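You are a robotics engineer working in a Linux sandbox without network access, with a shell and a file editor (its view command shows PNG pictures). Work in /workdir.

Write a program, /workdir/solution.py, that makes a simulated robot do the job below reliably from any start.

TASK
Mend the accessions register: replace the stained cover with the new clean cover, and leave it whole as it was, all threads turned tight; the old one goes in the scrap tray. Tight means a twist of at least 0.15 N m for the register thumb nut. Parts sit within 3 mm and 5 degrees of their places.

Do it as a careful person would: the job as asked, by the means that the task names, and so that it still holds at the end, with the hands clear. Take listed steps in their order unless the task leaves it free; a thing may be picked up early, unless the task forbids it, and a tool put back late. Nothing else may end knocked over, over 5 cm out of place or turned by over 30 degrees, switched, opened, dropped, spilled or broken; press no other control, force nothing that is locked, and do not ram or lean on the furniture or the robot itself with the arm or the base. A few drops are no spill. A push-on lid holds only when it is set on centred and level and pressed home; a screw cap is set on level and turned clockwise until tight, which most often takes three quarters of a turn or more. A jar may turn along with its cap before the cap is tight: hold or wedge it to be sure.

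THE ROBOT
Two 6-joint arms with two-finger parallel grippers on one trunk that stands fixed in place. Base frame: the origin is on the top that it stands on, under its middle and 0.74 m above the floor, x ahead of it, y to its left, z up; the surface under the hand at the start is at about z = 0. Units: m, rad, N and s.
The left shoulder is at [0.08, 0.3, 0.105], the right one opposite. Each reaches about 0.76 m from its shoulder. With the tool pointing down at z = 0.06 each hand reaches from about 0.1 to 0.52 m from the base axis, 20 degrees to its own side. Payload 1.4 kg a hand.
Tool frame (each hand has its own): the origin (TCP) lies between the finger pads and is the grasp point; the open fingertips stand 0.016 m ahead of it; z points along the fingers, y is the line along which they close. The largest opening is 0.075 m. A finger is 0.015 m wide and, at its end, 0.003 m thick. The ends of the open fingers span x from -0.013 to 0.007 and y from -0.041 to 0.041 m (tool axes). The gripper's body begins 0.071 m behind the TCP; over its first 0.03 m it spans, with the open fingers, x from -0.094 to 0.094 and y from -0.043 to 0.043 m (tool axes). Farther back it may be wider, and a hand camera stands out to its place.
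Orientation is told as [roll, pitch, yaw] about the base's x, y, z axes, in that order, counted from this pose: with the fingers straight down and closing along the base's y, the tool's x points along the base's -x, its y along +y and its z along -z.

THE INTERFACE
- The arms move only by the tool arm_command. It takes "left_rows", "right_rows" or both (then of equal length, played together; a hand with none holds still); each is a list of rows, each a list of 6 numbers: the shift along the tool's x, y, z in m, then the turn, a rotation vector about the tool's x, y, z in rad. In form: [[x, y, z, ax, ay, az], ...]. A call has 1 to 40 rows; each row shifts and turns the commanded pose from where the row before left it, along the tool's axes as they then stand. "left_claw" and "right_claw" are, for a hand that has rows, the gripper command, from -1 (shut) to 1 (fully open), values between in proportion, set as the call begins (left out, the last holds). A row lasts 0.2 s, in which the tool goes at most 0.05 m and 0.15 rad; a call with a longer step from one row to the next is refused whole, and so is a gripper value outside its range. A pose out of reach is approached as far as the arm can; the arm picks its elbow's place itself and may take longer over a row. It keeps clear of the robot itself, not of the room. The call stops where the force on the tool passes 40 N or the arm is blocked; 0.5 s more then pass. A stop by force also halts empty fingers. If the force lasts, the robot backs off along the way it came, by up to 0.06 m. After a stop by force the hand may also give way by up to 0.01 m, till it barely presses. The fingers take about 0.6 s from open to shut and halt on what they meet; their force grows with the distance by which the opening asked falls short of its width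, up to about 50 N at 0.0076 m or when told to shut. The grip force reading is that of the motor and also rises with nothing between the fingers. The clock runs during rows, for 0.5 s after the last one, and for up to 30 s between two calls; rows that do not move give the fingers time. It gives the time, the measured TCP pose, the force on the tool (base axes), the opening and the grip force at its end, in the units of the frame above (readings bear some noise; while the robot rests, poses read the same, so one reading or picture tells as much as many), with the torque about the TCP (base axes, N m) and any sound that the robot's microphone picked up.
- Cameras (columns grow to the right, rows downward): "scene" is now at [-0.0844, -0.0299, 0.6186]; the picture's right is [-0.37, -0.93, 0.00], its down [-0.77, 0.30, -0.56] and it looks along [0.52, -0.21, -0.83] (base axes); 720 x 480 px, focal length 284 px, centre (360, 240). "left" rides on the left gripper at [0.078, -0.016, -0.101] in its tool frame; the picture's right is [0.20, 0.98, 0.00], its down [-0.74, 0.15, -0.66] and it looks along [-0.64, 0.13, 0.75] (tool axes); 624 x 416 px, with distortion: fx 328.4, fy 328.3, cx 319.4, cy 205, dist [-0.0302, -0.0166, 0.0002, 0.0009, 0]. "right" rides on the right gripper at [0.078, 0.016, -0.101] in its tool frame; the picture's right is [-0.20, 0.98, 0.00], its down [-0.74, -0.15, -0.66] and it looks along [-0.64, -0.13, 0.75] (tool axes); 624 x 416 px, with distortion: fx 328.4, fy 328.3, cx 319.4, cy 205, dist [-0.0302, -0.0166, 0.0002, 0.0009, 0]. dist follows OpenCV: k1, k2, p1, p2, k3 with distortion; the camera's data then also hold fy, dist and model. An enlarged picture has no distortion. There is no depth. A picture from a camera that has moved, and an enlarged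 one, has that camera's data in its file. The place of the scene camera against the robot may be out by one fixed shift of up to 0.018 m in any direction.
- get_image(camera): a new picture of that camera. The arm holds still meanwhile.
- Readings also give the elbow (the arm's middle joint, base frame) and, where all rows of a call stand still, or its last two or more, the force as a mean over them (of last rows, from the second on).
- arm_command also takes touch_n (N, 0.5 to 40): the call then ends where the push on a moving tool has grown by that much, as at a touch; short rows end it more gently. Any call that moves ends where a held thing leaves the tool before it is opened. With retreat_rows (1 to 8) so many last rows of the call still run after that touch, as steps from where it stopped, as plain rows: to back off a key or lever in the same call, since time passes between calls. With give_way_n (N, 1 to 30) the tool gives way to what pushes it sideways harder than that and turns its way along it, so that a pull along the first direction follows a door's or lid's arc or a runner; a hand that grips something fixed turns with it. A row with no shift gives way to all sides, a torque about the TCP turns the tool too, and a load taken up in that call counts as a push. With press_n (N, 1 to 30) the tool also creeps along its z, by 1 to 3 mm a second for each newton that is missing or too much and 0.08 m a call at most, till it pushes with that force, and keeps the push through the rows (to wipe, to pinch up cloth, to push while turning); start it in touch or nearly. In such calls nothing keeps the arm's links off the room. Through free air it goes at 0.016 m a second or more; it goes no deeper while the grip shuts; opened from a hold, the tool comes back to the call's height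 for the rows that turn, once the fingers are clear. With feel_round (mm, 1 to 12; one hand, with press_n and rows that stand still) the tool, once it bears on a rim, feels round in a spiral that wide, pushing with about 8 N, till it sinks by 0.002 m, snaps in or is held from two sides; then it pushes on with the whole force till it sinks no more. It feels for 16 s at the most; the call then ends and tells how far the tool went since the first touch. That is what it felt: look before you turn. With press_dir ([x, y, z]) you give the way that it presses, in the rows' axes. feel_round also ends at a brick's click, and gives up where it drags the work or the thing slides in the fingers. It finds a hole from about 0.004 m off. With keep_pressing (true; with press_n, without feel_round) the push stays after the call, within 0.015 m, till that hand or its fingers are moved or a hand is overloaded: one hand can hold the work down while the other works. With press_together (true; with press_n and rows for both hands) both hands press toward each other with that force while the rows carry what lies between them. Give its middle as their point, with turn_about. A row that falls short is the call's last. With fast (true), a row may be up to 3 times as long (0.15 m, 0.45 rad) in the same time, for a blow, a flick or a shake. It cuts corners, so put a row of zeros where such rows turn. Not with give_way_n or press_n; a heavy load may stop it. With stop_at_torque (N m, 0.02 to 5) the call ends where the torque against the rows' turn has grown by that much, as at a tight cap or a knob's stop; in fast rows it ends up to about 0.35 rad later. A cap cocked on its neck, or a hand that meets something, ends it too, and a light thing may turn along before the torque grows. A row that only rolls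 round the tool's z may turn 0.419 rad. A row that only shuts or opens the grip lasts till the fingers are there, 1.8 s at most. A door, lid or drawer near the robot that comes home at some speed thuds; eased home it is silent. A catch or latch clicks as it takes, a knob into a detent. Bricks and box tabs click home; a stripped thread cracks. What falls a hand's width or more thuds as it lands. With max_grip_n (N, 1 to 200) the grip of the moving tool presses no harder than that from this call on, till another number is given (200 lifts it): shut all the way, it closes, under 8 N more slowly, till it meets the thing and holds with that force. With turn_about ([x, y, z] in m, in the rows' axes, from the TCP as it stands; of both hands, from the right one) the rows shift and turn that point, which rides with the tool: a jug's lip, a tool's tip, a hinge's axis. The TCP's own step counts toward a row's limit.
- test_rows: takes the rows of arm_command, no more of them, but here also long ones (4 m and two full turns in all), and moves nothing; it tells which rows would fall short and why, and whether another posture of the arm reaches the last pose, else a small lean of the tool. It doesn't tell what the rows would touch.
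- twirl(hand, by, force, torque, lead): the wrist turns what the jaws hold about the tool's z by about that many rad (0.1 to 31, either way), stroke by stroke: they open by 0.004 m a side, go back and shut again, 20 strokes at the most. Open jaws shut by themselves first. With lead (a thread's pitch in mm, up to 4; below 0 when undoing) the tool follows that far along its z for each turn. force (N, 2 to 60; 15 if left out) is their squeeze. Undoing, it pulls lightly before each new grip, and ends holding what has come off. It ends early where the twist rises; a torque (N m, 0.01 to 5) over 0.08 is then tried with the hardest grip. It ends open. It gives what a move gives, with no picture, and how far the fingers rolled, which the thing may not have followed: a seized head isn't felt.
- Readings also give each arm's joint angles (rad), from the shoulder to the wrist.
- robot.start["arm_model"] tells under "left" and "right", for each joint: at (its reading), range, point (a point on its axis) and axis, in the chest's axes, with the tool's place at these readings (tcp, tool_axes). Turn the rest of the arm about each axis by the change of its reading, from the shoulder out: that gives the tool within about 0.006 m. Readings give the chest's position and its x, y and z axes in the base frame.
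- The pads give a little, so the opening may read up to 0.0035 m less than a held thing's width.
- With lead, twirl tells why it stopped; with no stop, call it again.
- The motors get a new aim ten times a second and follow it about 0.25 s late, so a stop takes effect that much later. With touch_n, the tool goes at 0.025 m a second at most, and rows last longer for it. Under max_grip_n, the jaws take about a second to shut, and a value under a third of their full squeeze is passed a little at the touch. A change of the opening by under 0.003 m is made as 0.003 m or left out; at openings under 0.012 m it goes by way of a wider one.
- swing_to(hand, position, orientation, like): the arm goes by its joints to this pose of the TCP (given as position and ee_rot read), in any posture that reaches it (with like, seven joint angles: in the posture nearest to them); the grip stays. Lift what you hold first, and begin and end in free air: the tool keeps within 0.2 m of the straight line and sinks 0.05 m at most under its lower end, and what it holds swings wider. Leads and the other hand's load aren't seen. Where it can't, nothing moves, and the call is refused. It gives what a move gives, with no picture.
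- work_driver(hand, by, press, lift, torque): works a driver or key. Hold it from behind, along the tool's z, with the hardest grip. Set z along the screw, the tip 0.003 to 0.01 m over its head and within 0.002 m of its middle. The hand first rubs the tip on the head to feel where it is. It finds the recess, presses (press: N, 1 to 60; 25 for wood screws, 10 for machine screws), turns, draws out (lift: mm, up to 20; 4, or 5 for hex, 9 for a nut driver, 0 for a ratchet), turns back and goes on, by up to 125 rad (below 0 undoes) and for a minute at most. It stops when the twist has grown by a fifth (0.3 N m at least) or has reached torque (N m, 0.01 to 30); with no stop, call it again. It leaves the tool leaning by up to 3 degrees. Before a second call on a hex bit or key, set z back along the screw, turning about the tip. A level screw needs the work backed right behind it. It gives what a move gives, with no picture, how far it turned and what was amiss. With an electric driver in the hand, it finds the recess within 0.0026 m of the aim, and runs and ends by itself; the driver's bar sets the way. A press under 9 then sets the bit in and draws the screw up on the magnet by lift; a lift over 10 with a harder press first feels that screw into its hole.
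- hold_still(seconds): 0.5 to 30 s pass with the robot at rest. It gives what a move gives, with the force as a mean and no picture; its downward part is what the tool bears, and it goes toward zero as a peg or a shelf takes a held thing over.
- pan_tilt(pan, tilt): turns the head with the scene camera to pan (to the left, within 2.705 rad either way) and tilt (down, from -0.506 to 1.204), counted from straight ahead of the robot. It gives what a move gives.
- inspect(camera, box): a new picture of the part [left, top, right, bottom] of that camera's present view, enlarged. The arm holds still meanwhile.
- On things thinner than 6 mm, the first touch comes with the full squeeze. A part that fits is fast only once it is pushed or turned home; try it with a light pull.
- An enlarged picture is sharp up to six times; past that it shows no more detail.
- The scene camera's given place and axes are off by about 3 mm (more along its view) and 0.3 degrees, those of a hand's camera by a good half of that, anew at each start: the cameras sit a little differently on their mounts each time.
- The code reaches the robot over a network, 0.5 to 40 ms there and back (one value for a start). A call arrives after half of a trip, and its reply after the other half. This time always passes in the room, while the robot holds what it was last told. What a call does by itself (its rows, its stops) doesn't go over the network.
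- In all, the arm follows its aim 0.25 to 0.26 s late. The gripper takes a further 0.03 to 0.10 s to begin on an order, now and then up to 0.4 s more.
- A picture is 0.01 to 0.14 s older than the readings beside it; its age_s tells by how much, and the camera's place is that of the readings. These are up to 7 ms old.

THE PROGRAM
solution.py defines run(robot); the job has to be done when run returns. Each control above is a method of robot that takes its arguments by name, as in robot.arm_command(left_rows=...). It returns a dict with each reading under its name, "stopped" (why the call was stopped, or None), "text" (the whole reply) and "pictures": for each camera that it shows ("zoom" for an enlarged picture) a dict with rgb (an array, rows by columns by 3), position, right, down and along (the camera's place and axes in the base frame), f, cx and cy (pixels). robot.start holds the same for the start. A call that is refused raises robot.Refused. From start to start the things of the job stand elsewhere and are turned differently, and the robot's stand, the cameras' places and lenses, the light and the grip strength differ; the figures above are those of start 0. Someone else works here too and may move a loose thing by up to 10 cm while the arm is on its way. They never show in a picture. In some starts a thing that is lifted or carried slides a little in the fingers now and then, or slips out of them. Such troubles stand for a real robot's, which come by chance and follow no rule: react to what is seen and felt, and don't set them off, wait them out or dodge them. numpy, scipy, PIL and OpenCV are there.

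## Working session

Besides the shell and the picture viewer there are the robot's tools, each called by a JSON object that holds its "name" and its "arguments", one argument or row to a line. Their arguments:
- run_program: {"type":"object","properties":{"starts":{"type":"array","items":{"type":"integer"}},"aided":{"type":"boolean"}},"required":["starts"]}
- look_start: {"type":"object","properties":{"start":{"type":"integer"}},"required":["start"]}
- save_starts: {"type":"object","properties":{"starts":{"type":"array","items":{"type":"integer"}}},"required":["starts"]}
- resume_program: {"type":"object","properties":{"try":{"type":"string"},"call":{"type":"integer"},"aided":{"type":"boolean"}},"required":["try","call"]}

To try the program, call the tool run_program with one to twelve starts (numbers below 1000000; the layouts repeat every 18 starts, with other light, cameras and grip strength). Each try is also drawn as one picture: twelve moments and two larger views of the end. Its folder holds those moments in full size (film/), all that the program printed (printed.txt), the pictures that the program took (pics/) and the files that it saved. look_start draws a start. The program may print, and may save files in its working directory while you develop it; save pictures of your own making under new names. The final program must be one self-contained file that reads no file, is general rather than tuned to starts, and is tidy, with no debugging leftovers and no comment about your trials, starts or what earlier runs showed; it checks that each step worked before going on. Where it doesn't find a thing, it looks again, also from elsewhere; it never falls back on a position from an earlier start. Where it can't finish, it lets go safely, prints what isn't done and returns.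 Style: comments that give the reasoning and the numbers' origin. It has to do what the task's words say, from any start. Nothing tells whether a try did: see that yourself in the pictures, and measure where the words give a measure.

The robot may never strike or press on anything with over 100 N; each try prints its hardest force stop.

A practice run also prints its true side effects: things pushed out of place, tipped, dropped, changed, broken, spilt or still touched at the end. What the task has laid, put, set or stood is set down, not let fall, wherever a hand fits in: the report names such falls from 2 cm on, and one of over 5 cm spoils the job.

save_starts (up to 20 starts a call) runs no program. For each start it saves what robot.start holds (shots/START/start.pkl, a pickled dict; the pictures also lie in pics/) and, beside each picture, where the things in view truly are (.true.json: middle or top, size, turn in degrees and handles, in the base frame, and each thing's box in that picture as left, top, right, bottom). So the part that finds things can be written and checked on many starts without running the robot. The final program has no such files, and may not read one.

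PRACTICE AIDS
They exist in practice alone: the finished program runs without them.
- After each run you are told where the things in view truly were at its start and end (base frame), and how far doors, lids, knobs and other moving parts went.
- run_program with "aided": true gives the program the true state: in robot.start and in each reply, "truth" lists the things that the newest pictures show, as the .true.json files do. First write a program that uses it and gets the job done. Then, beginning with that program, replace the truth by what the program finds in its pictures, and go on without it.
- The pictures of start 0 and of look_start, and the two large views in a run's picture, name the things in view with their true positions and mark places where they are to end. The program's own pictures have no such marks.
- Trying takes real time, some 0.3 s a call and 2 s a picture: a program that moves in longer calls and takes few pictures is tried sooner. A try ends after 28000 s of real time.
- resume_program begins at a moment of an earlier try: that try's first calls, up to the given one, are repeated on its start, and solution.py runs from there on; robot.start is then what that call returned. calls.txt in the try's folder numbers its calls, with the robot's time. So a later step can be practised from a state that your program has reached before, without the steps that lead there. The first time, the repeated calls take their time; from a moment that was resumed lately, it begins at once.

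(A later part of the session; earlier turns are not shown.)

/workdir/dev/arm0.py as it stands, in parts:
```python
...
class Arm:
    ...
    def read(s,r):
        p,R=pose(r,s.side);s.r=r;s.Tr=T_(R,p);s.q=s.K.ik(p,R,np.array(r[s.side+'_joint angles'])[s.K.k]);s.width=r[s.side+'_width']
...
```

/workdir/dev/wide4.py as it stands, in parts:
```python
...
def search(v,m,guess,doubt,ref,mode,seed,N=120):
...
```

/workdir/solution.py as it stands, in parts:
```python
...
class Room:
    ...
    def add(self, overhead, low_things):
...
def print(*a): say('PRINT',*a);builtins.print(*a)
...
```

```bash
cd /workdir && cat src/p2*.py src/p3*.py
```

```text
# --------------------------------------------------------------- fitting outlines to pictures

class View:
    """A picture with its camera's model."""

    def __init__(self, picture):
        self.image = picture['rgb'].astype(np.float32)
        self.size = np.array(self.image.shape[1::-1])
        axes = np.array([picture['right'], picture['down'], picture['along']]).T
        self.pose = pose(picture['position'], Rotation.from_matrix(axes).as_matrix())
        self.focal = np.array([picture['f'], picture.get('fy', picture['f'])])
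        # The given centre counts from the picture's corner, OpenCV from a pixel's middle.
        self.centre = np.array([picture['cx'], picture['cy']]) - 0.5
        self.distortion = picture.get('dist')
        self.hidden = np.zeros(self.image.shape[:2], np.uint8)

    def pixels(self, points):
        """Where points, given in the camera's frame, appear."""
        depth = np.maximum(points[..., 2], 1e-3)
        x, y = points[..., 0] / depth, points[..., 1] / depth
        if self.distortion is not None:
            k1, k2, p1, p2, k3 = self.distortion
            r2 = np.minimum(x * x + y * y, 2.0)       # the polynomial folds back far outside
            gain = 1 + r2 * (k1 + r2 * (k2 + r2 * k3))
            x, y = (x * gain + 2 * p1 * x * y + p2 * (r2 + 2 * x * x),
                    y * gain + p1 * (r2 + 2 * y * y) + 2 * p2 * x * y)
        return np.stack([x, y], -1) * self.focal + self.centre

    def along_sight(self, points, height):
        """Where the lines of sight through these points of the base frame cross a height."""
        eye = self.pose[:3, 3]
        return eye + (points - eye) * (height - eye[2]) / (points[..., 2:] - eye[2])

    def box(self, point, width):
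        """A part of the picture, that many pixels wide, about a point in the camera's frame."""
        size = np.array([width, width * 2 // 3])
        corner = np.clip(self.pixels(point) - size / 2, 0, self.size - size).astype(int)
        return np.r_[corner, corner + size].tolist()

    def hide(self, points):
        """Mark what lies behind a convex body, given in the camera's frame, as unseen."""
        outline = np.clip(self.pixels(points), -5000, 5000).astype(np.int32)
        cv2.fillConvexPoly(self.hidden, cv2.convexHull(outline), 1)

    def hide_balls(self, centres, radii):
        """The same for balls, given in the base frame."""
        for centre, radius in zip(place(inv(self.pose), centres), radii):
            if centre[2] > radius:
                sight = Rotation.align_vectors([centre], [UP])[0].as_matrix()
                self.hide(place(pose(centre, sight), ring((0, 0, 0), radius)))

    def shows(self, pixels):
        inside = ((pixels > 3) & (pixels < self.size - 4)).all(-1)
        column, row = np.moveaxis(np.clip(pixels, 0, self.size - 1).astype(int), -1, 0)
        return inside & (self.hidden[row, column] == 0)

    def colours(self, pixels):
        pixels = pixels.astype(np.float32)
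        return cv2.remap(self.image, pixels[..., 0], pixels[..., 1], cv2.INTER_LINEAR,
                         borderMode=cv2.BORDER_REPLICATE)


# Each kind of edge weighs red, green and blue so that the sum rises from inside to outside.
# Polished brass mirrors its surroundings, so on it any change of colour counts.
STEP, THIN_LINE, ANY_CHANGE = 0, 1, 2
GOLD_LINE = (0, 1, 0, THIN_LINE)
BOARD_EDGE = (-0.3, 1, -0.7, STEP)
BAR_EDGE = (1, 0, -0.3, STEP)
PAPER_EDGE = (0, 0, -1, STEP)
POST_EDGE = (0, 0, 1, STEP)
TO_DARKER = (-0.33, -0.33, -0.33, STEP)
TO_BRIGHTER = (0.33, 0.33, 0.33, STEP)
BRASS_EDGE = (0, 0, 0, ANY_CHANGE)


def line(start, end, outward, kind, step=0.004):
    """Samples of a straight edge, each a row of point, direction, outward side and kind."""
    start, end = np.array(start, float), np.array(end, float)
    count = int(norm(end - start) / step)
    points = np.linspace(start, end, count + 2)[1:-1]
    return np.c_[points, np.tile(np.r_[(end - start) / norm(end - start), outward, kind], (count, 1))]


def circle(centre, radius, kind, count=20):
    outward = ring((0, 0, 0), 1, count)
    return np.c_[centre + radius * outward, np.cross(UP, outward), outward, np.tile(kind, (count, 1))]


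def cover_edges(eye, on_register=False):
    """The edges of a cover that show from that eye, which is given in the cover's frame."""
    long, wide, inner = HALF_LENGTH, HALF_WIDTH, BAR_X + BAR_HALF
    edges = [line((x, -GOLD_Y, BOARD), (x, GOLD_Y, BOARD), (1, 0, 0), GOLD_LINE) for x in GOLD_X]
    for side in (-1, 1):
        y, outward, facing = side * wide, (0, side, 0), side * eye[1] > wide
        edges.append(line((GOLD_X[0], side * GOLD_Y, BOARD), (GOLD_X[1], side * GOLD_Y, BOARD),
                          outward, GOLD_LINE))
        edges.append(line((-long, y, BAR_TOP), (inner, y, BAR_TOP), outward,
                          TO_DARKER if facing else BAR_EDGE, 0.003))
        # Where a side of the register faces the eye, its pages blur the board's outline.
        if not (facing and on_register):
            z = 0 if facing else BOARD
            edges.append(line((inner + 0.007, y, z), (long, y, z), outward, BOARD_EDGE))
        if not on_register:
            edges.append(circle(np.array([BAR_X, side * HOLE_Y, BAR_TOP]), HOLE_RADIUS, TO_BRIGHTER))
    if not (eye[0] > long and on_register):
        z = 0 if eye[0] > long else BOARD
        edges.append(line((long, -wide, z), (long, wide, z), (1, 0, 0), BOARD_EDGE))
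    for x, foot, outward in ((-long, 0, -1), (inner, BOARD, 1)):
        facing = outward * (eye[0] - x) > 0
        edges.append(line((x, -wide, BAR_TOP), (x, wide, BAR_TOP), (outward, 0, 0),
                          TO_DARKER if facing else BAR_EDGE))
        if facing:
            edges.append(line((x, -wide, foot), (x, wide, foot), (outward, 0, 0), BAR_EDGE))
    return np.vstack(edges)


def register_edges(eye):
    return cover_edges(eye, on_register=True)


def page_edges(eye):
    """The bare register: the outline of its top page, and those of its posts and their tips."""
    edges = [line((x, -PAGE_Y, 0), (x, PAGE_Y, 0), (outward, 0, 0), PAPER_EDGE, 0.003)
             for x, outward in zip(PAGE_X, (-1, 1))]
    for side in (-1, 1):
        y, foot = side * PAGE_Y, np.array([BAR_X, side * HOLE_Y, 0])
        tip, toward = foot + (POST_TOP - PAGES_TOP) * UP, (eye - foot) * [1, 1, 0] / norm((eye - foot)[:2])
        edges.append(line((PAGE_X[0], y, 0), (PAGE_X[1], y, 0), (0, side, 0), PAPER_EDGE, 0.003))
        edges.append(circle(tip, TIP_RADIUS, TO_DARKER))
        base = circle(foot, POST_RADIUS, POST_EDGE, 32)
        edges.append(base[base[:, 6:9] @ toward > 0.3])
        for outward in (np.cross(UP, toward), np.cross(toward, UP)):
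            aside = POST_RADIUS * outward
            edges.append(line(foot + aside, tip + aside - POST_CONE * UP, outward, POST_EDGE, 0.002))
    return np.vstack(edges)


def nut_edges(eye):
    """The face that is turned to the eye, out to the roots of the knurl; its bore; the near side of the other rim."""
    near, bore, far = (NUT_HEIGHT, NUT_HEIGHT, NUT_HUB) if eye[2] > NUT_MIDDLE else (NUT_HUB, 0, NUT_HEIGHT)
    toward, slope = eye * [1, 1, 0] / norm(eye[:2]), abs(eye[2] - NUT_MIDDLE) / norm(eye[:2])
    face, rim = circle(near * UP, NUT_FACE, BRASS_EDGE, 48), circle(far * UP, NUT_RADIUS, BRASS_EDGE, 48)
    edges = [rim[rim[:, 6:9] @ toward > 0.3]]
    # Seen edge on, face and bore shrink to one line, which any straight edge would match several times over.
    if slope > 0.2:
        edges += [face, circle(bore * UP, BORE_RADIUS, BRASS_EDGE, 32)]
    else:
        edges.append(face[face[:, 6:9] @ toward > 0])
    for outward in (np.cross(UP, toward), np.cross(toward, UP)) if slope < 0.8 else ():
        side = NUT_RADIUS * outward
        edges.append(line(side + NUT_HUB * UP, side + NUT_HEIGHT * UP, outward, BRASS_EDGE, 0.001))
    return np.vstack(edges)


def untouched_edges(eye):
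    """The register with its nuts and the foot of its lower board. Without them, its pages can pass for a gold line."""
    edges = [register_edges(eye)]
    for outward, half, length in zip(np.eye(2, 3) * np.sign(eye), COVER_SIZE, COVER_SIZE[::-1]):
        if eye @ outward > half:
            middle, along = half * outward - PAGES_TOP * UP, length * np.cross(UP, outward)
            edges.append(line(middle - along, middle + along, outward, BOARD_EDGE))
    edges += [nut_edges(eye - foot)[::2] + np.pad(foot, (0, 10)) for foot in POSTS]
    return np.vstack(edges)


def finger_edges(eye, width):
    """The dark fingers against whatever is behind them, in the tool's frame."""
    edges = []
    for side in (-1, 1):
        corners = (FINGER_OUTLINE + (0, width / 2, 0)) * (1, side, 1)
        edges += [line(start, end, side * np.cross(eye - start, end - start), TO_BRIGHTER, 0.002)
                  for start, end in zip(corners, corners[1:])]
    return np.vstack(edges)


def find_edges(view, frame, edges, reach):
    """Seek each sample's edge across its direction, up to that many pixels to either side."""
    points = place(frame, edges[:, :3])
    pixels = view.pixels(points)
    along = view.pixels(place(frame, edges[:, :3] + 1e-4 * edges[:, 3:6])) - pixels
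    along /= norm(along, axis=1)[:, None] + 1e-12
    across = np.c_[-along[:, 1], along[:, 0]]
    outward = ((view.pixels(place(frame, edges[:, :3] + 1e-4 * edges[:, 6:9])) - pixels) * across).sum(1)
    across *= np.sign(outward)[:, None]
    offsets = np.arange(-reach - 5, reach + 6)
    track = pixels[:, None] + offsets[:, None] * across[:, None]
    profile = np.mean([view.colours(track + shift * along[:, None]) for shift in (-1.5, 0, 1.5)], 0)
    # The square root evens out the grain between dark and bright places.
    profile = np.sqrt(profile + 4)
    signal = (profile * edges[:, None, 9:12]).sum(-1)
    half_line = max(1.0, 5 * np.median(abs(outward)))          # 0.5 mm, in pixels
    response = np.choose(edges[:, 12:].astype(int), [
        2.5 * gaussian_filter1d(signal, 1.0, order=1),
        -2 * half_line ** 2 * gaussian_filter1d(signal, half_line, order=2),
        2.5 * norm(gaussian_filter1d(profile, 1.2, axis=1, order=1), axis=-1)])[:, 4:-4]
    before, here, after = response[:, :-2], response[:, 1:-1], response[:, 2:]
    score = np.where((here >= before) & (here > after), here, 0) * (1 - 0.5 * (offsets[5:-5] / reach) ** 2)
    best = np.arange(len(edges)), score.argmax(1)
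    bend = np.minimum(before[best] - 2 * here[best] + after[best], -1e-9)
    shift = np.clip(best[1] - reach + 0.5 * (before[best] - after[best]) / bend, -reach, reach)
    found = pixels + shift[:, None] * across
    seen = (points[:, 2] > 0.02) & view.shows(pixels)
    return found, across, seen, seen & view.shows(found) & (score[best] > 0.45)


THOROUGH = 90            # seeds of a fit; so many find the best one from anywhere within an arm's first errors


class Fit:
    """The pose in the camera's frame at which a model's edges lie best on a picture.

    The doubt is the covariance of the shift and turn away from the guess. It holds the fit
    wherever the visible edges don't, and tells how far to seek.
    """

    def __init__(self, view, model, guess, doubt, tries=1):
        blur = np.sqrt(np.trace(doubt[:3, :3]) + 0.05 ** 2 * np.trace(doubt[3:, 3:]))
        widest = np.clip(1.5 * blur * view.focal[0] / norm(guess[:3, 3]), 5, 20)
        reaches = [reach for reach in (20, 14, 10, 7, 5, 3, 3) if reach <= widest]
        best = self.descend(view, model, guess, inv(doubt), np.zeros(6), reaches)
        # A false fit mostly lies next to the true one, so two seeds in three are near the best so far.
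        for index, step in enumerate(np.random.default_rng(0).multivariate_normal(np.zeros(6), doubt, tries - 1)):
            seed = best[1] + 0.8 * step if index % 3 else step
            best = max(best, self.descend(view, model, guess, inv(doubt), seed, reaches), key=lambda fit: fit[0])
        self.merit, self.twist, self.doubt, matched, seen = best
        self.pose = nudged(guess, self.twist)
        # Lengthwise and crosswise edges must both agree, or a thing that has been pushed along
        # one of its sides would pass.
        self.matched = len(matched)
        self.share = min((matched[:, 6:8] ** 2).sum(0) / np.maximum((seen[:, 6:8] ** 2).sum(0), 12))
        self.convincing = self.matched >= 35 and self.share > 0.4

    @staticmethod
    def descend(view, model, guess, prior, twist, reaches):
        for reach in reaches:
            frame = nudged(guess, twist)
            edges = model(inv(frame)[:3, 3])
            found, across, seen, sharp = find_edges(view, frame, edges, reach)
            found, across = found[sharp], across[sharp]
            for step in range(5):
                frame = nudged(guess, twist)
                points = place(frame, edges[sharp, :3])
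                miss = ((view.pixels(points) - found) * across).sum(1)
                slope = across * view.focal / points[:, 2:]
                slope = np.c_[slope, -(slope * points[:, :2]).sum(1) / points[:, 2]]
                jacobian = np.c_[slope, np.cross(points - frame[:3, 3], slope)]
                # Stray edges fade out as the scale shrinks. Neighbouring samples share their
                # errors, so three of them count as one.
                scale = max(0.6 * reach / (1 + 0.6 * step), 0.7)
                weight = 1 / (3 * scale ** 2 * (1 + (miss / scale) ** 2) ** 2)
                certainty = jacobian.T @ (jacobian * weight[:, None]) + prior
                twist = twist - np.linalg.solve(certainty, jacobian.T @ (weight * miss) + prior @ twist)
        merit = np.sum(1 / (1 + miss ** 2)) - twist @ prior @ twist
        return merit, twist, inv(certainty), edges[sharp][abs(miss) < 1.5], edges[seen]


def fit_in_base(view, model, guess, doubt, tries):
    """A fit whose poses and doubts are all in the base frame."""
    axes = np.kron(np.eye(2), view.pose[:3, :3])
    fit = Fit(view, model, inv(view.pose) @ guess, axes.T @ doubt @ axes, tries)
    fit.pose, fit.doubt = view.pose @ fit.pose, axes @ fit.doubt @ axes.T
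    return fit


def fit_fallen_nut(views, middle):
    """The pose of a nut that may lie any way up, or None. From one side a tilted disc passes for its mirror image."""
    attitudes = [spin(axis) for tilt, count in ((0, 1), (0.6, 5), (np.pi / 2, 10), (np.pi - 0.6, 5), (np.pi, 1))
                 for axis in ring(0 * UP, tilt, count)]
    arm_doubt = np.diag(np.repeat([0.002, 0.03], 3) ** 2)          # between one view and the next

    def in_both(found, shift, views):
        doubt, merit = np.diag(np.repeat([shift, 0.25], 3) ** 2), 0
        for view in views:
            fit = fit_in_base(view, nut_edges, found, doubt, tries=10)
            found, doubt, merit = fit.pose, fit.doubt + arm_doubt, merit + fit.merit
        return merit, found

    # A round's best pose, even if wrong, tells better where the middle is. The right one has a merit of 95 to 170.
    most, best = 0, None
    for shift in (0.008, 0.004, 0.004, 0.003, 0.003, 0.002):
        views = views[::-1]
        guesses = [pose(middle, axes) @ pose(-NUT_MIDDLE * UP) for axes in attitudes]
        merit, found = max((in_both(guess, shift, views) for guess in guesses), key=lambda result: result[0])
        if merit < 1.05 * most and most > 95:
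            break
        if merit > most:
            most, best = merit, found
        middle = place(found, NUT_MIDDLE * UP)
    return best if most > 80 else None


# ------------------------------------------------------------------ finding things from above

CELL = 0.004
GRID = np.dstack(np.meshgrid(np.arange(-0.24, 0.84, CELL), np.arange(-0.76, 0.76, CELL), indexing='ij'))
PATCH = np.dstack(np.meshgrid(*[np.arange(-46, 47) * CELL] * 2, indexing='ij'))      # room for the tray at any yaw


def cells(points):
    """The grid's row and column under each point."""
    index = np.rint((points[..., :2] - GRID[0, 0]) / CELL).astype(int)
    return tuple(np.moveaxis(np.clip(index, 0, np.array(GRID.shape[:2]) - 1), -1, 0))


def outside(points, half_length, half_width):
    """How far points lie outside a rectangle about the origin; negative within."""
    return np.maximum(abs(points[..., 0]) - half_length, abs(points[..., 1]) - half_width)


class Overhead:
    """A picture redrawn as seen from straight above, true for things at one height.

    Its cells are sorted by their colour relative to the table's wood, which cancels the light
    and the camera's tint. The limits lie between the log ratios measured on the parts.
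    """

    def __init__(self, view, height):
        self.view, self.height = view, height
        points = place(inv(view.pose), np.dstack([GRID, np.full(GRID.shape[:2], height)]))
        pixels = view.pixels(points)
        self.seen = view.shows(pixels) & (points[..., 2] > 0.05)
        colour = np.log(view.colours(pixels) + 4)
        # Most of what is orange in front of the robot is the table.
        orange = (np.diff(colour) < -0.15).all(-1) & (outside(GRID - (0.25, 0), 0.25, 0.5) < 0)
        wood = np.median(colour[self.seen & orange], axis=0)
        red, green, blue = np.moveaxis(colour - wood, -1, 0)
        redness, yellowness = red - green, green - blue
        grey = (redness < -0.19) & (yellowness < -0.2)
        self.wood = (abs(redness) < 0.12) & (abs(yellowness) < 0.16) & (green > -1.1)
        self.red = (redness > 0.2) & (yellowness < -0.15)
        self.stain = (abs(redness - 0.02) < 0.18) & (yellowness < -0.18) & (green > -0.5)
        self.black = (redness < -0.1) & (yellowness < -0.2) & (green < -0.4)
        self.grey = grey & (green > -0.6) & (green < 0.3)
        self.white = grey & (green >= 0.3)
        self.brass = (yellowness - redness > 0.18) & (yellowness > -0.1)

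    def votes(self, pattern):
        """A pattern is a list of a region, the cells that speak for it, and those against it. Hidden ones abstain."""
        return [(region, (self.seen * (1.0 * pro - contra)).astype(np.float32)) for region, pro, contra in pattern]

    def match(self, pattern, turn):
        """The level pose at which a pattern agrees best with the colours, and how well (1 is perfect)."""
        votes = self.votes(pattern)

        def best_at(yaw):
            points = PATCH @ spin(yaw * UP)[:2, :2]
            score = 0
            for region, vote in votes:
                weight = region(points).astype(np.float32)
                score += cv2.filter2D(vote, -1, weight / weight.sum() / len(votes), borderType=cv2.BORDER_CONSTANT)
            cell = np.unravel_index(score.argmax(), score.shape)
            return score[cell], yaw, *GRID[cell]

        coarse = max(best_at(yaw) for yaw in np.arange(0, turn, np.radians(10)))
        score, yaw, x, y = max(best_at(coarse[1] + step) for step in np.radians(np.arange(-6, 6.1, 1.5)))
        return level((x, y, 0), yaw), score

    def agreement(self, pattern, frame):
        """How well it agrees at a given level pose."""
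        points = (GRID - frame[:2, 3]) @ frame[:2, :2]
        return np.mean([vote[region(points)].mean() for region, vote in self.votes(pattern)])

    def match_tilted(self, pattern, guess):
        """A match near a guess, at any tilt and height: of random poses, the best tenth breeds the next lot."""
        samples = [(np.insert(PATCH[region(PATCH)][::3], 2, 0, axis=1), vote) for region, vote in self.votes(pattern)]
        random, middle, spread = np.random.default_rng(0), np.zeros(6), np.diag(np.repeat([0.015, 0.2], 3) ** 2)
        for _ in range(15):
            twists = random.multivariate_normal(middle, spread, 600)
            axes = (spin(twists[:, 3:]) @ guess[:3, :3]).swapaxes(1, 2)
            origins = (raised(guess, self.height)[:3, 3] + twists[:, :3])[:, None]
            scores = np.mean([vote[cells(self.view.along_sight(points @ axes + origins, self.height))].mean(1)
                              for points, vote in samples], axis=0)
            best = twists[np.argsort(scores)[-60:]]
            middle, spread = best.mean(0), 0.5 * (spread + np.cov(best.T))
        return nudged(raised(guess, self.height), middle), scores.max()

    def cover_pattern(self, stained, paper):
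        """White round a cover counts against it with the weight given for paper: the leaflet shows covers too."""
        def bar(points):
            return outside(points - (BAR_X, 0), BAR_HALF, HALF_WIDTH) < 0

        def red_part(points):
            return outside(points - (-0.066, 0), 0.009, HALF_WIDTH) < 0

        def telling_part(points):          # where the old cover has its stain
            return outside(points - (0.04, -0.015), 0.055, 0.05) < 0

        def board(points):
            return outside(points - (BAR_HALF, 0), HALF_LENGTH - BAR_HALF, HALF_WIDTH) < 0

        def surround(points):
            return abs(outside(points, HALF_LENGTH, HALF_WIDTH) - 0.015) < 0.008

        own, other = (self.stain, self.red) if stained else (self.red, self.stain)
        return [(bar, self.black, ~self.black & ~self.brass), (red_part, self.red, ~self.red),
                (telling_part, own, ~own + 2 * other), (board, own | other, ~own & ~other),
                (surround, self.wood | self.grey | self.white, paper * self.white + self.red)]

    def find_cover(self, stained):
        return self.match(self.cover_pattern(stained, 4), 2 * np.pi)

    def find_fallen_cover(self, stained, leaflet):
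        """It may lie tilted, and partly on the white pages; by then the leaflet's place is known."""
        self.seen &= leaflet == 0
        pattern = self.cover_pattern(stained, 0)
        found, score = self.match_tilted(pattern, self.match(pattern, 2 * np.pi)[0])
        # Colours tell its distance poorly, but its lowest corner must be on the table or little above.
        above = found[2, 3] - place(found, COVER_RIM)[:, 2].min() + 0.005
        return pose(self.view.along_sight(found[:3, 3], above), found[:3, :3]), score

    def find_pages(self):
        def page(points):
            return outside(points, HALF_LENGTH, PAGE_Y) < 0

        def surround(points):
            return abs(outside(points, HALF_LENGTH, PAGE_Y) - 0.015) < 0.012

        return self.match([(page, self.white, ~self.white), (surround, ~self.white, 3 * self.white)], np.pi)

    def find_nuts(self):
        """The middles of patches of brass. A nut fills over 0.55 of its patch, a post or print at most 0.25."""
        share = cv2.GaussianBlur((self.seen & self.brass).astype(np.float32), (0, 0), 0.5 * NUT_RADIUS / CELL)
        centres = cv2.connectedComponentsWithStats((share > 0.3).astype(np.uint8))[3][1:]
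        return GRID[0, 0] + CELL * centres[:, ::-1]

    def tray_pattern(self):
        def rim(points):
            return abs(outside(points, *TRAY_HALF) + 0.012) < 0.012

        def surround(points):
            return abs(outside(points, *TRAY_HALF) - 0.012) < 0.012

        metal = self.grey | self.black | self.white
        return [(rim, metal, self.wood), (surround, self.wood, metal)]


class Thing:
    """A part of the job: where it is believed to be, and how surely."""

    def __init__(self, name, edges, half_size):
        self.name, self.edges, self.half_size, self.rim = name, edges, half_size, RIM * (*half_size, 0)
        self.pose = self.doubt = None
        self.witness = None               # the arm that has measured that pose, if one has

    def lies(self, frame, shift, tilt=0.0):
        """Note a pose that is good to that shift. With no doubt of its tilt, its height is known too."""
        self.pose, self.witness = frame, None
        self.doubt = np.array([shift, shift, 0.1 * tilt, tilt, tilt, 6 * shift])

    def corners(self, margin):
        """Points whose hull holds a cover or a nut, in its own frame."""
        length, width = np.add(self.half_size, margin)
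        if length == width:
            return np.vstack([ring(z * UP, width) for z in (0, NUT_HEIGHT)])
        return np.vstack([box_corners((-length, length), (-width, width), (0, BOARD)),
                          box_corners((-length, BAR_X + BAR_HALF), (-width, width), (BAR_TOP,))])

    def distance(self, points):
        """How far points, seen from above, lie outside its outline."""
        return outside((points[..., :2] - self.pose[:2, 3]) @ self.pose[:2, :2], *self.half_size)


class Room:
    """Where the table is, and where something tall stands on it: the leaflet, by its white paper."""

    LEAN = 0.35          # the leaflet leans back by 0.5 m per m; only part of that is counted on

    def __init__(self):
        self.table = np.zeros(GRID.shape[:2], bool)
        self.tall = np.zeros(GRID.shape[:2], np.uint8)
        self.distance = np.ones(GRID.shape[:2])

    def add(self, overhead, low_things):
        low = np.any([thing.distance(GRID) < 0.01 for thing in low_things], axis=0)
        self.table |= binary_fill_holes(binary_closing(overhead.seen & overhead.wood | low, iterations=3))
        paper = binary_closing(overhead.seen & overhead.white & ~low, iterations=2)
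        for outline in cv2.findContours(paper.astype(np.uint8), cv2.RETR_EXTERNAL, cv2.CHAIN_APPROX_SIMPLE)[0]:
            if cv2.contourArea(outline) * CELL ** 2 > 0.01:
                cv2.fillConvexPoly(self.tall, cv2.convexHull(outline), 1)
        if self.tall.any():
            self.distance = CELL * (distance_transform_edt(1 - self.tall) - distance_transform_edt(self.tall))

    def clearance(self, points):
        return self.distance[cells(points)] + self.LEAN * points[..., 2]
```

```bash
cd /workdir && sed -n 1,95p src/p4*.py; cat src/p*.py > solution.py; awk 'length>120{print FILENAME": "FNR}' solution.py; python -m pyflakes solution.py 2>&1 | head; python - <<'EOF'
import ast,re
s=open('/workdir/solution.py').read();t=ast.parse(s)
names=set()
for n in ast.walk(t):
    if isinstance(n,(ast.FunctionDef,ast.ClassDef)): names.add(n.name)
for n in t.body:
    if isinstance(n,ast.Assign):
        for x in ast.walk(n.targets[0]):
            if isinstance(x,ast.Name): names.add(x.id)
    if isinstance(n,(ast.Import,ast.ImportFrom)):
        for a in n.names: names.add(a.asname or a.name)
print('unused',[n for n in names if len(re.findall(r'\b'+n+r'\b',s))<2])
print([l for l in s.split('\n') if re.search(r'truth|open\(|pickle|imwrite|trial|debug|TODO',l)])
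EOF
```

```text
# ------------------------------------------------------------------------------------ the arms

JOINTS = [0, 1, 3, 4, 5, 6]          # the third of the seven angles belongs to no real joint
SHOULDER, WRIST_PITCH, WRIST_YAW, WRIST_ROLL = 1, 3, 4, 5
# How far each joint trails its command while it slides (rad, at a reach of 0.37 m), and how stiffly
# its motor pulls (N m per rad); both measured by stepping the joints and reading angle and force.
FRICTION = np.array([7, 21, 19, 14, 13.5, 12]) * 1e-3
STIFFNESS = np.array([80, 80, 80, 10, 10, 10])
STILL = [0.0] * 6
# A figure for the wrist that takes the fingers up to 4 mm off in every direction, and back through the middle.
JIGGLE = np.sin(np.arange(1, 25)[:, None] * np.pi / 12 * [0, 0, 0, 2, 3, 1]) * [0, 0, 0, 0.02, 0.02, 0.015]
# The left hand in its tool frame, as balls of x, y, z and radius: body, camera and fingers.
HAND_BALLS = np.array([[-0.044, 0, -0.145, 0.045], [-0.044, 0, -0.095, 0.052], [0.02, 0, -0.105, 0.035],
                       [0.078, -0.018, -0.116, 0.028], [-0.01, 0.032, -0.057, 0.03], [-0.01, -0.032, -0.057, 0.03],
                       [0, 0.025, -0.002, 0.018], [0, -0.025, -0.002, 0.018]])
HAND = slice(-len(HAND_BALLS), None)
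FOOT_PLATE = 0.055, 0.1
POLE = np.array([(0, 0, 0.02), (-0.02, 0, 0.1), (-0.04, 0, 0.18)])          # the head's, as balls
POLE_RADIUS = 0.075      # the robot stops by itself when a hand comes this near to them


class Chain:
    """An arm's kinematics as its motors see it. All methods work on whole batches."""

    def __init__(self, model, chest):
        self.home = np.array(model['at'])[JOINTS]
        self.low, self.high = np.array(model['range'])[JOINTS].T
        self.points = np.array(model['point'])[JOINTS] + chest
        self.axes = np.array(model['axis'])[JOINTS]
        self.axes /= norm(self.axes, axis=1)[:, None]
        self.cross = np.cross(np.eye(3), self.axes[:, None])
        axes = Rotation.from_matrix(np.array(model['tool_axes']).T).as_matrix()
        self.tool = pose(np.add(model['tcp'], chest), axes)
        self.base = self.points[0] * [1, 1, 0]

    def forward(self, angles):
        """The tool's poses, and a point on each joint's axis with that axis."""
        turns = np.atleast_2d(angles) - self.home
        rotation, shift = np.tile(np.eye(3), (len(turns), 1, 1)), np.zeros((len(turns), 3))
        points, axes = [], []
        for turn, point, axis, cross in zip(turns.T[..., None, None], self.points, self.axes, self.cross):
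            points.append(rotation @ point + shift)
            axes.append(rotation @ axis)
            rotation = rotation @ (np.eye(3) + np.sin(turn) * cross + (1 - np.cos(turn)) * cross @ cross)
            shift = points[-1] - rotation @ point
        tools = np.tile(np.eye(4), (len(turns), 1, 1))
        tools[:, :3, :3], tools[:, :3, 3] = rotation @ self.tool[:3, :3], rotation @ self.tool[:3, 3] + shift
        return tools, np.stack(points, 1), np.stack(axes, 1)

    def jacobian(self, angles, point):
        """How a point that rides on the tool moves with each joint."""
        _, points, axes = self.forward(angles)
        return np.cross(axes[0], point - points[0]).T

    def inverse(self, goals, seed=None):
        """Newton's method from an elbow-up posture; also tells which goals it has reached."""
        if seed is None:
            reach, home_reach = goals[:, :3, 3] - self.base, self.tool[:3, 3] - self.base
            swing = np.arctan2(reach[:, 1], reach[:, 0]) - np.arctan2(home_reach[1], home_reach[0])
            angles = np.tile(np.r_[self.home[0], 0.3, 1.7, 1.1, self.home[4:]], (len(goals), 1))
            angles[:, 0] += swing * np.sign(self.axes[0, 2])
            angles[:, 5] += wrap(tool_yaw(goals) - tool_yaw(self.tool) - swing) * np.sign(self.axes[5, 2])
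        else:
            angles = np.tile(seed, (len(goals), 1))
        busy = np.arange(len(goals))
        for _ in range(12):
            tools, points, axes = self.forward(angles[busy])
            turn = np.cross(tools[:, :3, :3], goals[busy, :3, :3], axis=1).sum(2) / 2
            miss = np.c_[goals[busy, :3, 3] - tools[:, :3, 3], turn]
            columns = np.concatenate([np.cross(axes, tools[:, None, :3, 3] - points), axes], 2)
            normal = columns @ columns.swapaxes(1, 2) + 1e-8 * np.eye(6)
            step = np.linalg.solve(normal, columns @ miss[..., None])[..., 0]
            size = abs(step).max(1)
            angles[busy] += step * (0.5 / np.maximum(size, 0.5))[:, None]
            busy = busy[size > 1e-4]
            if not len(busy):
                break
        angles[:, 5] = wrap(angles[:, 5])
        return angles, ~np.isin(np.arange(len(goals)), busy)

    def spare(self, angles):
        """How far the nearest joint is from its stop."""
        return np.minimum(angles - self.low, self.high - angles).min(-1)


class Arm:
    """One arm, commanded in true poses.

    What the readings get wrong is estimated by a Kalman filter. Its state holds the joints'
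    zero offsets, their passing play, the shift between this arm and the scene camera, and the
    pose of the thing last looked at.
    """

    OFFSET, PLAY, SHIFT, TARGET = slice(0, 6), slice(6, 12), slice(12, 15), slice(15, 21)
    PLAY_SIZE = 0.003        # rad; the scatter of camera poses at equal readings
python3.13: No module named pyflakes
unused ['run']
["The motors' readings are degrees off the truth, so each arm calibrates itself from its own", '        def in_the_open(points):', '        room = np.minimum((in_the_open(centres) - radii).min(1), arm.own_room(angles) + 0.005)', '            free = [in_the_open(rim), between(rim, own_base, 0.055), between(rim, POLE, POLE_RADIUS)]']
```

```bash
cd /workdir && sed -i 's/in_the_open/room_at/g' src/p5_bench.py && cat src/p*.py > solution.py && cp solution.py keep/sol_055.py && python -c "
import ast;ast.parse(open('solution.py').read())" && wc -l solution.py && md5sum solution.py && tail -5 solution.py
```

```text
2239 solution.py
8866248cb9487a2738b43c9b41b8303e  solution.py
    try:
        job.free_hands()
    except job.troubles as trouble:
        print(f'Trouble: {trouble}')
    print('Not done: ' + '; '.join(name for name, _ in steps) + '.')
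```

{"name": "run_program", "arguments": {
  "starts": [218,219,220,221,222,223,224,225,226]
}}

```text
start 218: the program ran to its end; ended at 1201 s after 574 calls; force stops 0; side effects: none; picture: runs/055_start218/film.png
truly, at the start (base frame, m): accessions register middle [0.347, 0.01, 0.023], turned -85.0 degrees; clean cover middle [0.299, 0.289, 0.007], turned 69.0 degrees; register thumb nut middle [0.297, 0.097, 0.042], turned -85.0 degrees; register thumb nut middle [0.38, 0.105, 0.042], turned -85.0 degrees; stained cover middle [0.347, 0.01, 0.029], turned -85.0 degrees; scrap tray top [0.34, -0.28, 0.004], turned -90.0 degrees; scrap tray middle [0.34, -0.28, 0.012], turned -90.0 degrees; register leaflet middle [0.604, 0.128, 0.133], turned -91.0 degrees
truly, at the end (base frame, m): accessions register middle [0.349, 0.016, 0.023], turned -85.0 degrees; clean cover middle [0.348, 0.016, 0.029], turned -85.0 degrees; register thumb nut middle [0.299, 0.103, 0.042], turned -71.0 degrees; register thumb nut middle [0.382, 0.11, 0.042], turned 103.0 degrees; stained cover middle [0.333, -0.284, 0.011], turned -89.0 degrees; scrap tray top [0.34, -0.28, 0.004], turned -90.0 degrees; scrap tray middle [0.34, -0.28, 0.012], turned -90.0 degrees; register leaflet middle [0.604, 0.128, 0.133], turned -91.0 degrees
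Trouble: the thumb nut has slipped or was stopped on its way
The register is mended and the stained cover is in the scrap tray.

start 219: the program ran to its end; ended at 900 s after 400 calls; force stops 0; side effects: none; picture: runs/055_start219/film.png
truly, at the start (base frame, m): accessions register middle [0.353, 0.006, 0.023], turned -73.0 degrees; clean cover middle [0.283, 0.262, 0.007], turned 1.0 degrees; register thumb nut middle [0.287, 0.081, 0.042], turned -73.0 degrees; register thumb nut middle [0.367, 0.105, 0.042], turned -73.0 degrees; stained cover middle [0.353, 0.006, 0.029], turned -73.0 degrees; scrap tray top [0.34, -0.28, 0.004], turned -90.0 degrees; scrap tray middle [0.34, -0.28, 0.012], turned -90.0 degrees; register leaflet middle [0.587, 0.104, 0.133], turned -86.0 degrees
truly, at the end (base frame, m): accessions register middle [0.356, 0.006, 0.023], turned -75.0 degrees; clean cover middle [0.356, 0.006, 0.029], turned -76.0 degrees; register thumb nut middle [0.292, 0.084, 0.042], turned -76.0 degrees; register thumb nut middle [0.373, 0.105, 0.042], turned -118.0 degrees; stained cover middle [0.332, -0.282, 0.011], turned -90.0 degrees; scrap tray top [0.34, -0.28, 0.004], turned -90.0 degrees; scrap tray middle [0.34, -0.28, 0.012], turned -90.0 degrees; register leaflet middle [0.587, 0.104, 0.133], turned -86.0 degrees
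The register is mended and the stained cover is in the scrap tray.

start 220: the program ran to its end; ended at 1506 s after 848 calls; force stops 0; side effects: none; picture: runs/055_start220/film.png
truly, at the start (base frame, m): accessions register middle [0.262, 0.052, 0.023], turned -84.0 degrees; clean cover middle [0.272, 0.339, 0.007], turned -108.0 degrees; register thumb nut middle [0.21, 0.138, 0.042], turned -84.0 degrees; register thumb nut middle [0.294, 0.147, 0.042], turned -84.0 degrees; stained cover middle [0.262, 0.052, 0.029], turned -84.0 degrees; scrap tray top [0.34, -0.28, 0.004], turned -90.0 degrees; scrap tray middle [0.34, -0.28, 0.012], turned -90.0 degrees; register leaflet middle [0.571, 0.113, 0.133], turned -89.0 degrees
truly, at the end (base frame, m): accessions register middle [0.259, 0.052, 0.023], turned -84.0 degrees; clean cover middle [0.257, 0.052, 0.029], turned -85.0 degrees; register thumb nut middle [0.208, 0.138, 0.042], turned 73.0 degrees; register thumb nut middle [0.291, 0.147, 0.042], turned -75.0 degrees; stained cover middle [0.334, -0.274, 0.011], turned 91.0 degrees; scrap tray top [0.34, -0.28, 0.004], turned -90.0 degrees; scrap tray middle [0.34, -0.28, 0.012], turned -90.0 degrees; register leaflet middle [0.571, 0.113, 0.133], turned -89.0 degrees
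Trouble: the stained cover has slipped
Trouble: the thumb nut is not where it was
The register is mended and the stained cover is in the scrap tray.

start 221: the program ran to its end; ended at 1234 s after 563 calls; force stops 0; side effects: none; picture: runs/055_start221/film.png
truly, at the start (base frame, m): accessions register middle [0.258, -0.068, 0.023], turned -82.0 degrees; clean cover middle [0.234, 0.172, 0.007], turned 0.0 degrees; register thumb nut middle [0.203, 0.016, 0.042], turned -82.0 degrees; register thumb nut middle [0.286, 0.028, 0.042], turned -82.0 degrees; stained cover middle [0.258, -0.068, 0.029], turned -82.0 degrees; scrap tray top [0.34, -0.38, 0.004], turned -90.0 degrees; scrap tray middle [0.34, -0.38, 0.012], turned -90.0 degrees; register leaflet middle [0.516, -0.011, 0.133], turned -91.0 degrees
truly, at the end (base frame, m): accessions register middle [0.258, -0.069, 0.023], turned -84.0 degrees; clean cover middle [0.258, -0.07, 0.029], turned -84.0 degrees; register thumb nut middle [0.207, 0.017, 0.042], turned -75.0 degrees; register thumb nut middle [0.291, 0.026, 0.042], turned 90.0 degrees; stained cover middle [0.331, -0.384, 0.011], turned -89.0 degrees; scrap tray top [0.34, -0.38, 0.004], turned -90.0 degrees; scrap tray middle [0.34, -0.38, 0.012], turned -90.0 degrees; register leaflet middle [0.516, -0.011, 0.133], turned -91.0 degrees
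Trouble: the stained cover has slipped
Trouble: the thumb nut has slipped or was stopped on its way
The register is mended and the stained cover is in the scrap tray.

start 222: the program ran to its end; ended at 1193 s after 524 calls; force stops 0; side effects: none; picture: runs/055_start222/film.png
truly, at the start (base frame, m): accessions register middle [0.367, 0.085, 0.023], turned -131.0 degrees; clean cover middle [0.313, 0.432, 0.007], turned -46.0 degrees; register thumb nut middle [0.395, 0.181, 0.042], turned -131.0 degrees; register thumb nut middle [0.458, 0.126, 0.042], turned -131.0 degrees; stained cover middle [0.367, 0.085, 0.029], turned -131.0 degrees; scrap tray top [0.34, -0.23, 0.004], turned -90.0 degrees; scrap tray middle [0.34, -0.23, 0.012], turned -90.0 degrees; register leaflet middle [0.614, 0.13, 0.133], turned -90.0 degrees
truly, at the end (base frame, m): accessions register middle [0.372, 0.085, 0.023], turned -133.0 degrees; clean cover middle [0.372, 0.086, 0.029], turned -134.0 degrees; register thumb nut middle [0.403, 0.181, 0.042], turned 155.0 degrees; register thumb nut middle [0.465, 0.123, 0.042], turned 22.0 degrees; stained cover middle [0.329, -0.24, 0.011], turned -91.0 degrees; scrap tray top [0.34, -0.23, 0.004], turned -90.0 degrees; scrap tray middle [0.34, -0.23, 0.012], turned -90.0 degrees; register leaflet middle [0.614, 0.13, 0.133], turned -90.0 degrees
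Trouble: the thumb nut has slipped or was stopped on its way
The register is mended and the stained cover is in the scrap tray.

start 223: the program ran to its end; ended at 1104 s after 530 calls; force stops 0; side effects: none; picture: runs/055_start223/film.png
truly, at the start (base frame, m): accessions register middle [0.337, 0.006, 0.023], turned -91.0 degrees; clean cover middle [0.326, 0.267, 0.007], turned -173.0 degrees; register thumb nut middle [0.297, 0.098, 0.042], turned -91.0 degrees; register thumb nut middle [0.381, 0.096, 0.042], turned -91.0 degrees; stained cover middle [0.337, 0.006, 0.029], turned -91.0 degrees; scrap tray top [0.34, -0.28, 0.004], turned -90.0 degrees; scrap tray middle [0.34, -0.28, 0.012], turned -90.0 degrees; register leaflet middle [0.608, 0.055, 0.133], turned -90.0 degrees
truly, at the end (base frame, m): accessions register middle [0.332, 0.004, 0.023], turned -92.0 degrees; clean cover middle [0.33, 0.004, 0.029], turned -93.0 degrees; register thumb nut middle [0.294, 0.096, 0.042], turned -109.0 degrees; register thumb nut middle [0.378, 0.093, 0.042], turned -168.0 degrees; stained cover middle [0.338, -0.288, 0.011], turned -91.0 degrees; scrap tray top [0.34, -0.28, 0.004], turned -90.0 degrees; scrap tray middle [0.34, -0.28, 0.012], turned -90.0 degrees
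The register is mended and the stained cover is in the scrap tray.

start 224: the program ran to its end; ended at 273 s after 97 calls; force stops 0; side effects: none; picture: runs/055_start224/film.png
truly, at the start (base frame, m): accessions register middle [0.234, 0.094, 0.023], turned -87.0 degrees; clean cover middle [0.346, 0.4, 0.007], turned 23.0 degrees; register thumb nut middle [0.188, 0.183, 0.042], turned -87.0 degrees; register thumb nut middle [0.272, 0.187, 0.042], turned -87.0 degrees; stained cover middle [0.234, 0.094, 0.029], turned -87.0 degrees; scrap tray top [0.29, -0.23, 0.004], turned -90.0 degrees; scrap tray middle [0.29, -0.23, 0.012], turned -90.0 degrees; register leaflet middle [0.53, 0.015, 0.133], turned -95.0 degrees
truly, at the end (base frame, m): accessions register middle [0.234, 0.094, 0.023], turned -87.0 degrees; clean cover middle [0.346, 0.4, 0.007], turned 23.0 degrees; register thumb nut middle [0.188, 0.183, 0.042], turned -87.0 degrees; register thumb nut middle [0.272, 0.187, 0.042], turned -87.0 degrees; stained cover middle [0.234, 0.094, 0.029], turned -87.0 degrees; scrap tray top [0.29, -0.23, 0.004], turned -90.0 degrees; scrap tray middle [0.29, -0.23, 0.012], turned -90.0 degrees; register leaflet middle [0.53, 0.015, 0.133], turned -95.0 degrees
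Trouble: the clean cover cannot be found
Trouble: the register cannot be found
Trouble: the register cannot be found
Trouble: the register cannot be found
Trouble: the register cannot be found
Trouble: the register cannot be found
Trouble: the register cannot be found
Trouble: the register cannot be found
Not done: finding the parts; getting the clean cover within reach; taking the thumb nuts off; laying the stained cover in the scrap tray; fitting the clean cover; screwing the thumb nuts on; tightening them in turn; the last check.

start 225: the program ran to its end; ended at 460 s after 212 calls; force stops 0; side effects: none; picture: runs/055_start225/film.png
truly, at the start (base frame, m): accessions register middle [0.341, 0.112, 0.023], turned -93.0 degrees; clean cover middle [0.246, 0.377, 0.007], turned 71.0 degrees; register thumb nut middle [0.303, 0.204, 0.042], turned -93.0 degrees; register thumb nut middle [0.387, 0.201, 0.042], turned -93.0 degrees; stained cover middle [0.341, 0.112, 0.029], turned -93.0 degrees; scrap tray top [0.34, -0.23, 0.004], turned -90.0 degrees; scrap tray middle [0.34, -0.23, 0.012], turned -90.0 degrees; register leaflet middle [0.579, 0.176, 0.133], turned -94.0 degrees
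truly, at the end (base frame, m): accessions register middle [0.341, 0.109, 0.023], turned -93.0 degrees; clean cover middle [0.246, 0.377, 0.007], turned 71.0 degrees; register thumb nut middle [0.343, 0.267, 0.007], turned 44.0 degrees; register thumb nut middle [0.391, 0.323, 0.007], turned 50.0 degrees; stained cover middle [0.338, -0.239, 0.011], turned -90.0 degrees; scrap tray top [0.34, -0.23, 0.004], turned -90.0 degrees; scrap tray middle [0.34, -0.23, 0.012], turned -90.0 degrees; register leaflet middle [0.579, 0.176, 0.133], turned -94.0 degrees
Trouble: the clean cover is out of reach
Trouble: the clean cover is out of reach
Trouble: the clean cover is out of reach
Trouble: the clean cover is out of reach
Trouble: the clean cover is out of reach
Trouble: the clean cover is out of reach
Trouble: the clean cover is out of reach
Trouble: the clean cover is out of reach
Not done: fitting the clean cover; screwing the thumb nuts on; tightening them in turn; the last check.

start 226: the program ran to its end; ended at 1247 s after 577 calls; force stops 0; side effects: none; picture: runs/055_start226/film.png
truly, at the start (base frame, m): accessions register middle [0.326, 0.023, 0.023], turned -67.0 degrees; clean cover middle [0.264, 0.304, 0.007], turned -5.0 degrees; register thumb nut middle [0.252, 0.09, 0.042], turned -67.0 degrees; register thumb nut middle [0.329, 0.123, 0.042], turned -67.0 degrees; stained cover middle [0.326, 0.023, 0.029], turned -67.0 degrees; scrap tray top [0.34, -0.28, 0.004], turned -90.0 degrees; scrap tray middle [0.34, -0.28, 0.012], turned -90.0 degrees; register leaflet middle [0.567, -0.005, 0.133], turned -92.0 degrees
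truly, at the end (base frame, m): accessions register middle [0.328, 0.022, 0.023], turned -67.0 degrees; clean cover middle [0.328, 0.022, 0.029], turned -68.0 degrees; register thumb nut middle [0.255, 0.09, 0.042], turned 63.0 degrees; register thumb nut middle [0.332, 0.122, 0.042], turned -106.0 degrees; stained cover middle [0.34, -0.289, 0.011], turned -90.0 degrees; scrap tray top [0.34, -0.28, 0.004], turned -90.0 degrees; scrap tray middle [0.34, -0.28, 0.012], turned -90.0 degrees
Trouble: the thumb nut has slipped
Trouble: the thumb nut has slipped
Trouble: the thumb nut has slipped
The register is mended and the stained cover is in the scrap tray.
```

```bash
cd /workdir && ls runs/055_start224/pics | grep png | head -40 | tr '\n' ' '; cat mont.py | head -20; cat dev/lib.py; cat dev/surv.py
```

```text
000_left.png 000_right.png 000_scene.png 006_scene.png 011_scene.png 017_scene.png 018_zoom.png 024_scene.png 029_scene.png 035_scene.png 040_scene.png 045_scene.png 051_scene.png 056_scene.png 061_scene.png 067_scene.png 072_scene.png 077_scene.png 082_scene.png 087_scene.png 092_scene.png 097_scene.png 101_scene.png 105_scene.png 110_scene.png 114_scene.png 118_scene.png 123_scene.png import sys
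from PIL import Image, ImageDraw
out=sys.argv[1]; cols=int(sys.argv[2]); fs=sys.argv[3:]
sc=1.0
if fs[0].startswith('x'): sc=float(fs[0][1:]); fs=fs[1:]
ims=[Image.open(f).convert('RGB') for f in fs]
ims=[i.resize((int(i.width*sc),int(i.height*sc)),Image.LANCZOS) for i in ims]
w=max(i.width for i in ims);h=max(i.height for i in ims)
W=Image.new('RGB',(w*cols,h*((len(ims)+cols-1)//cols)))
d=ImageDraw.Draw(W)
for k,i in enumerate(ims):
    W.paste(i,((k%cols)*w,(k//cols)*h)); d.text(((k%cols)*w+3,(k//cols)*h+3),fs[k].split('/')[-1],fill=(0,255,0))
W.save(out)
import glob,pickle,time,json,os,sys
exec(''.join(open(f).read() for f in sorted(glob.glob('/workdir/src/p*.py'))))
np.set_printoptions(precision=3,suppress=True,linewidth=200)
def loadlog(run): return pickle.load(open(f'/workdir/runs/{run}/log.pkl','rb'))
def shot(s): return pickle.load(open(f'/workdir/shots/{s}/start.pkl','rb'))
def shot_truth(s): return json.load(open(glob.glob(f'/workdir/shots/{s}/pics/*scene*.true.json')[0]))['things']
def tpose(things,name): return [level([*t['centre'][:2],t['foot_top_z'][0]],np.radians(t['yaw'])) for t in things if t['name']==name and 'centre' in t]
def montage(ims,cols,name,rgb=True):
    h=max(i.shape[0] for i in ims);w=max(i.shape[1] for i in ims);W=np.zeros((h*((len(ims)+cols-1)//cols),w*cols,3),'u1')
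    for k,i in enumerate(ims):
        if i.ndim==2: i=np.dstack([i]*3)
        W[k//cols*h:k//cols*h+i.shape[0],k%cols*w:k%cols*w+i.shape[1]]=np.clip(i,0,255)
    cv2.imwrite(name,W[...,::-1] if rgb else W)
def draw(view,frame,model,name=None):
    im=view.image.astype('u1');E=model(inv(frame)[:3,3]);found,across,seen,sharp=find_edges(view,frame,E,3);u=view.pixels(place(frame,E[:,:3]))
    good=sharp&(abs(((u-found)*across).sum(1))<1.5)
    for p,s,g in zip(u,seen,good):
        if s: cv2.circle(im,(int(round(p[0])),int(round(p[1]))),1,(0,255,0) if g else (0,128,255),-1)
    if name: cv2.imwrite(name,im[...,::-1])
    return im
class R: Refused=KeyError
exec(open('/workdir/dev/lib.py').read())
from multiprocessing import Pool
def one(run):
    D=loadlog(run);L=D['log'];out=[]
    class Rb:
        start=D['start'];at=0
        def get_image(s,camera): return L[s.at]['r']
        def inspect(s,camera,box):
            Z=[];k=s.at+1
            while k<len(L) and L[k]['name']=='inspect': Z.append(L[k]);k+=1
            c=lambda b:np.add(b[:2],b[2:])/2
            if not Z: raise KeyError
            z=min(Z,key=lambda z:norm(c(z['kw']['box'])-c(box)))
            if norm(c(z['kw']['box'])-c(box))>30: raise KeyError
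            return z['r']
    rb=Rb();j=Job(rb);last={};T0=None
    for i,e in enumerate(L):
        if not(e['name']=='get_image' and e['kw']['camera']=='scene' and L[i-1]['name']=='pan_tilt'): continue
        rb.at=i
        for a in j.arms: a.take_reading(L[i-1]['r'])
        j.scene();T={t['name']:t for t in e['r'].get('truth',[]) if 'centre' in t}
        if T0 is None:
            assert j.spot_register();j.spot_cover(j.new);j.spot_tray();j.room.add(Overhead(j.head,0),[t for t in (j.register,j.new,j.tray) if t.pose is not None])
            T0=j.register.pose[:2,3]-T['accessions register']['centre'][:2];out.append(f'{run} shift {T0*1e3} eye {j.eye_error*1e3:.1f}')
        for c in (j.old,j.new):
            t=T.get(c.name)
            if not t or last.get(c.name)==t['centre'] or (t['centre'][2]==.029 and t['tilt']==0 and norm(np.array(t['centre'][:2])-T['accessions register']['centre'][:2])<.003): continue
            last[c.name]=t['centre'];F=[];f0=j.fit_in_scene
            def f(*a): r=f0(*a);F.append((r.matched,round(r.share,2)));return r
            j.fit_in_scene=f
            try: ok=j.spot_cover(c)
            except KeyError: ok='nozoom'
            del j.fit_in_scene
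            d=(place(c.pose,.007*UP)-t['centre']-[*T0,0])*1e3 if ok is True else 0*UP
            if ok is not True or norm(d)>4 or len(F)>1: out.append(f"  {e['n']} {c.name[:5]} {ok} d {d.round()} tilt {np.degrees(tilt_of(c.pose)) if ok is True else 0:.0f} true z{t['centre'][2]} t{t['tilt']} {[(m,float(s)) for m,s in F]}")
            else: out[0]+='.'
    return '\n'.join(out)
with Pool(2) as p:
    for l in p.imap(one,[r for r in sorted(os.listdir('/workdir/runs')) if r[:3] in sys.argv[1:]]): print(l,flush=True)
```

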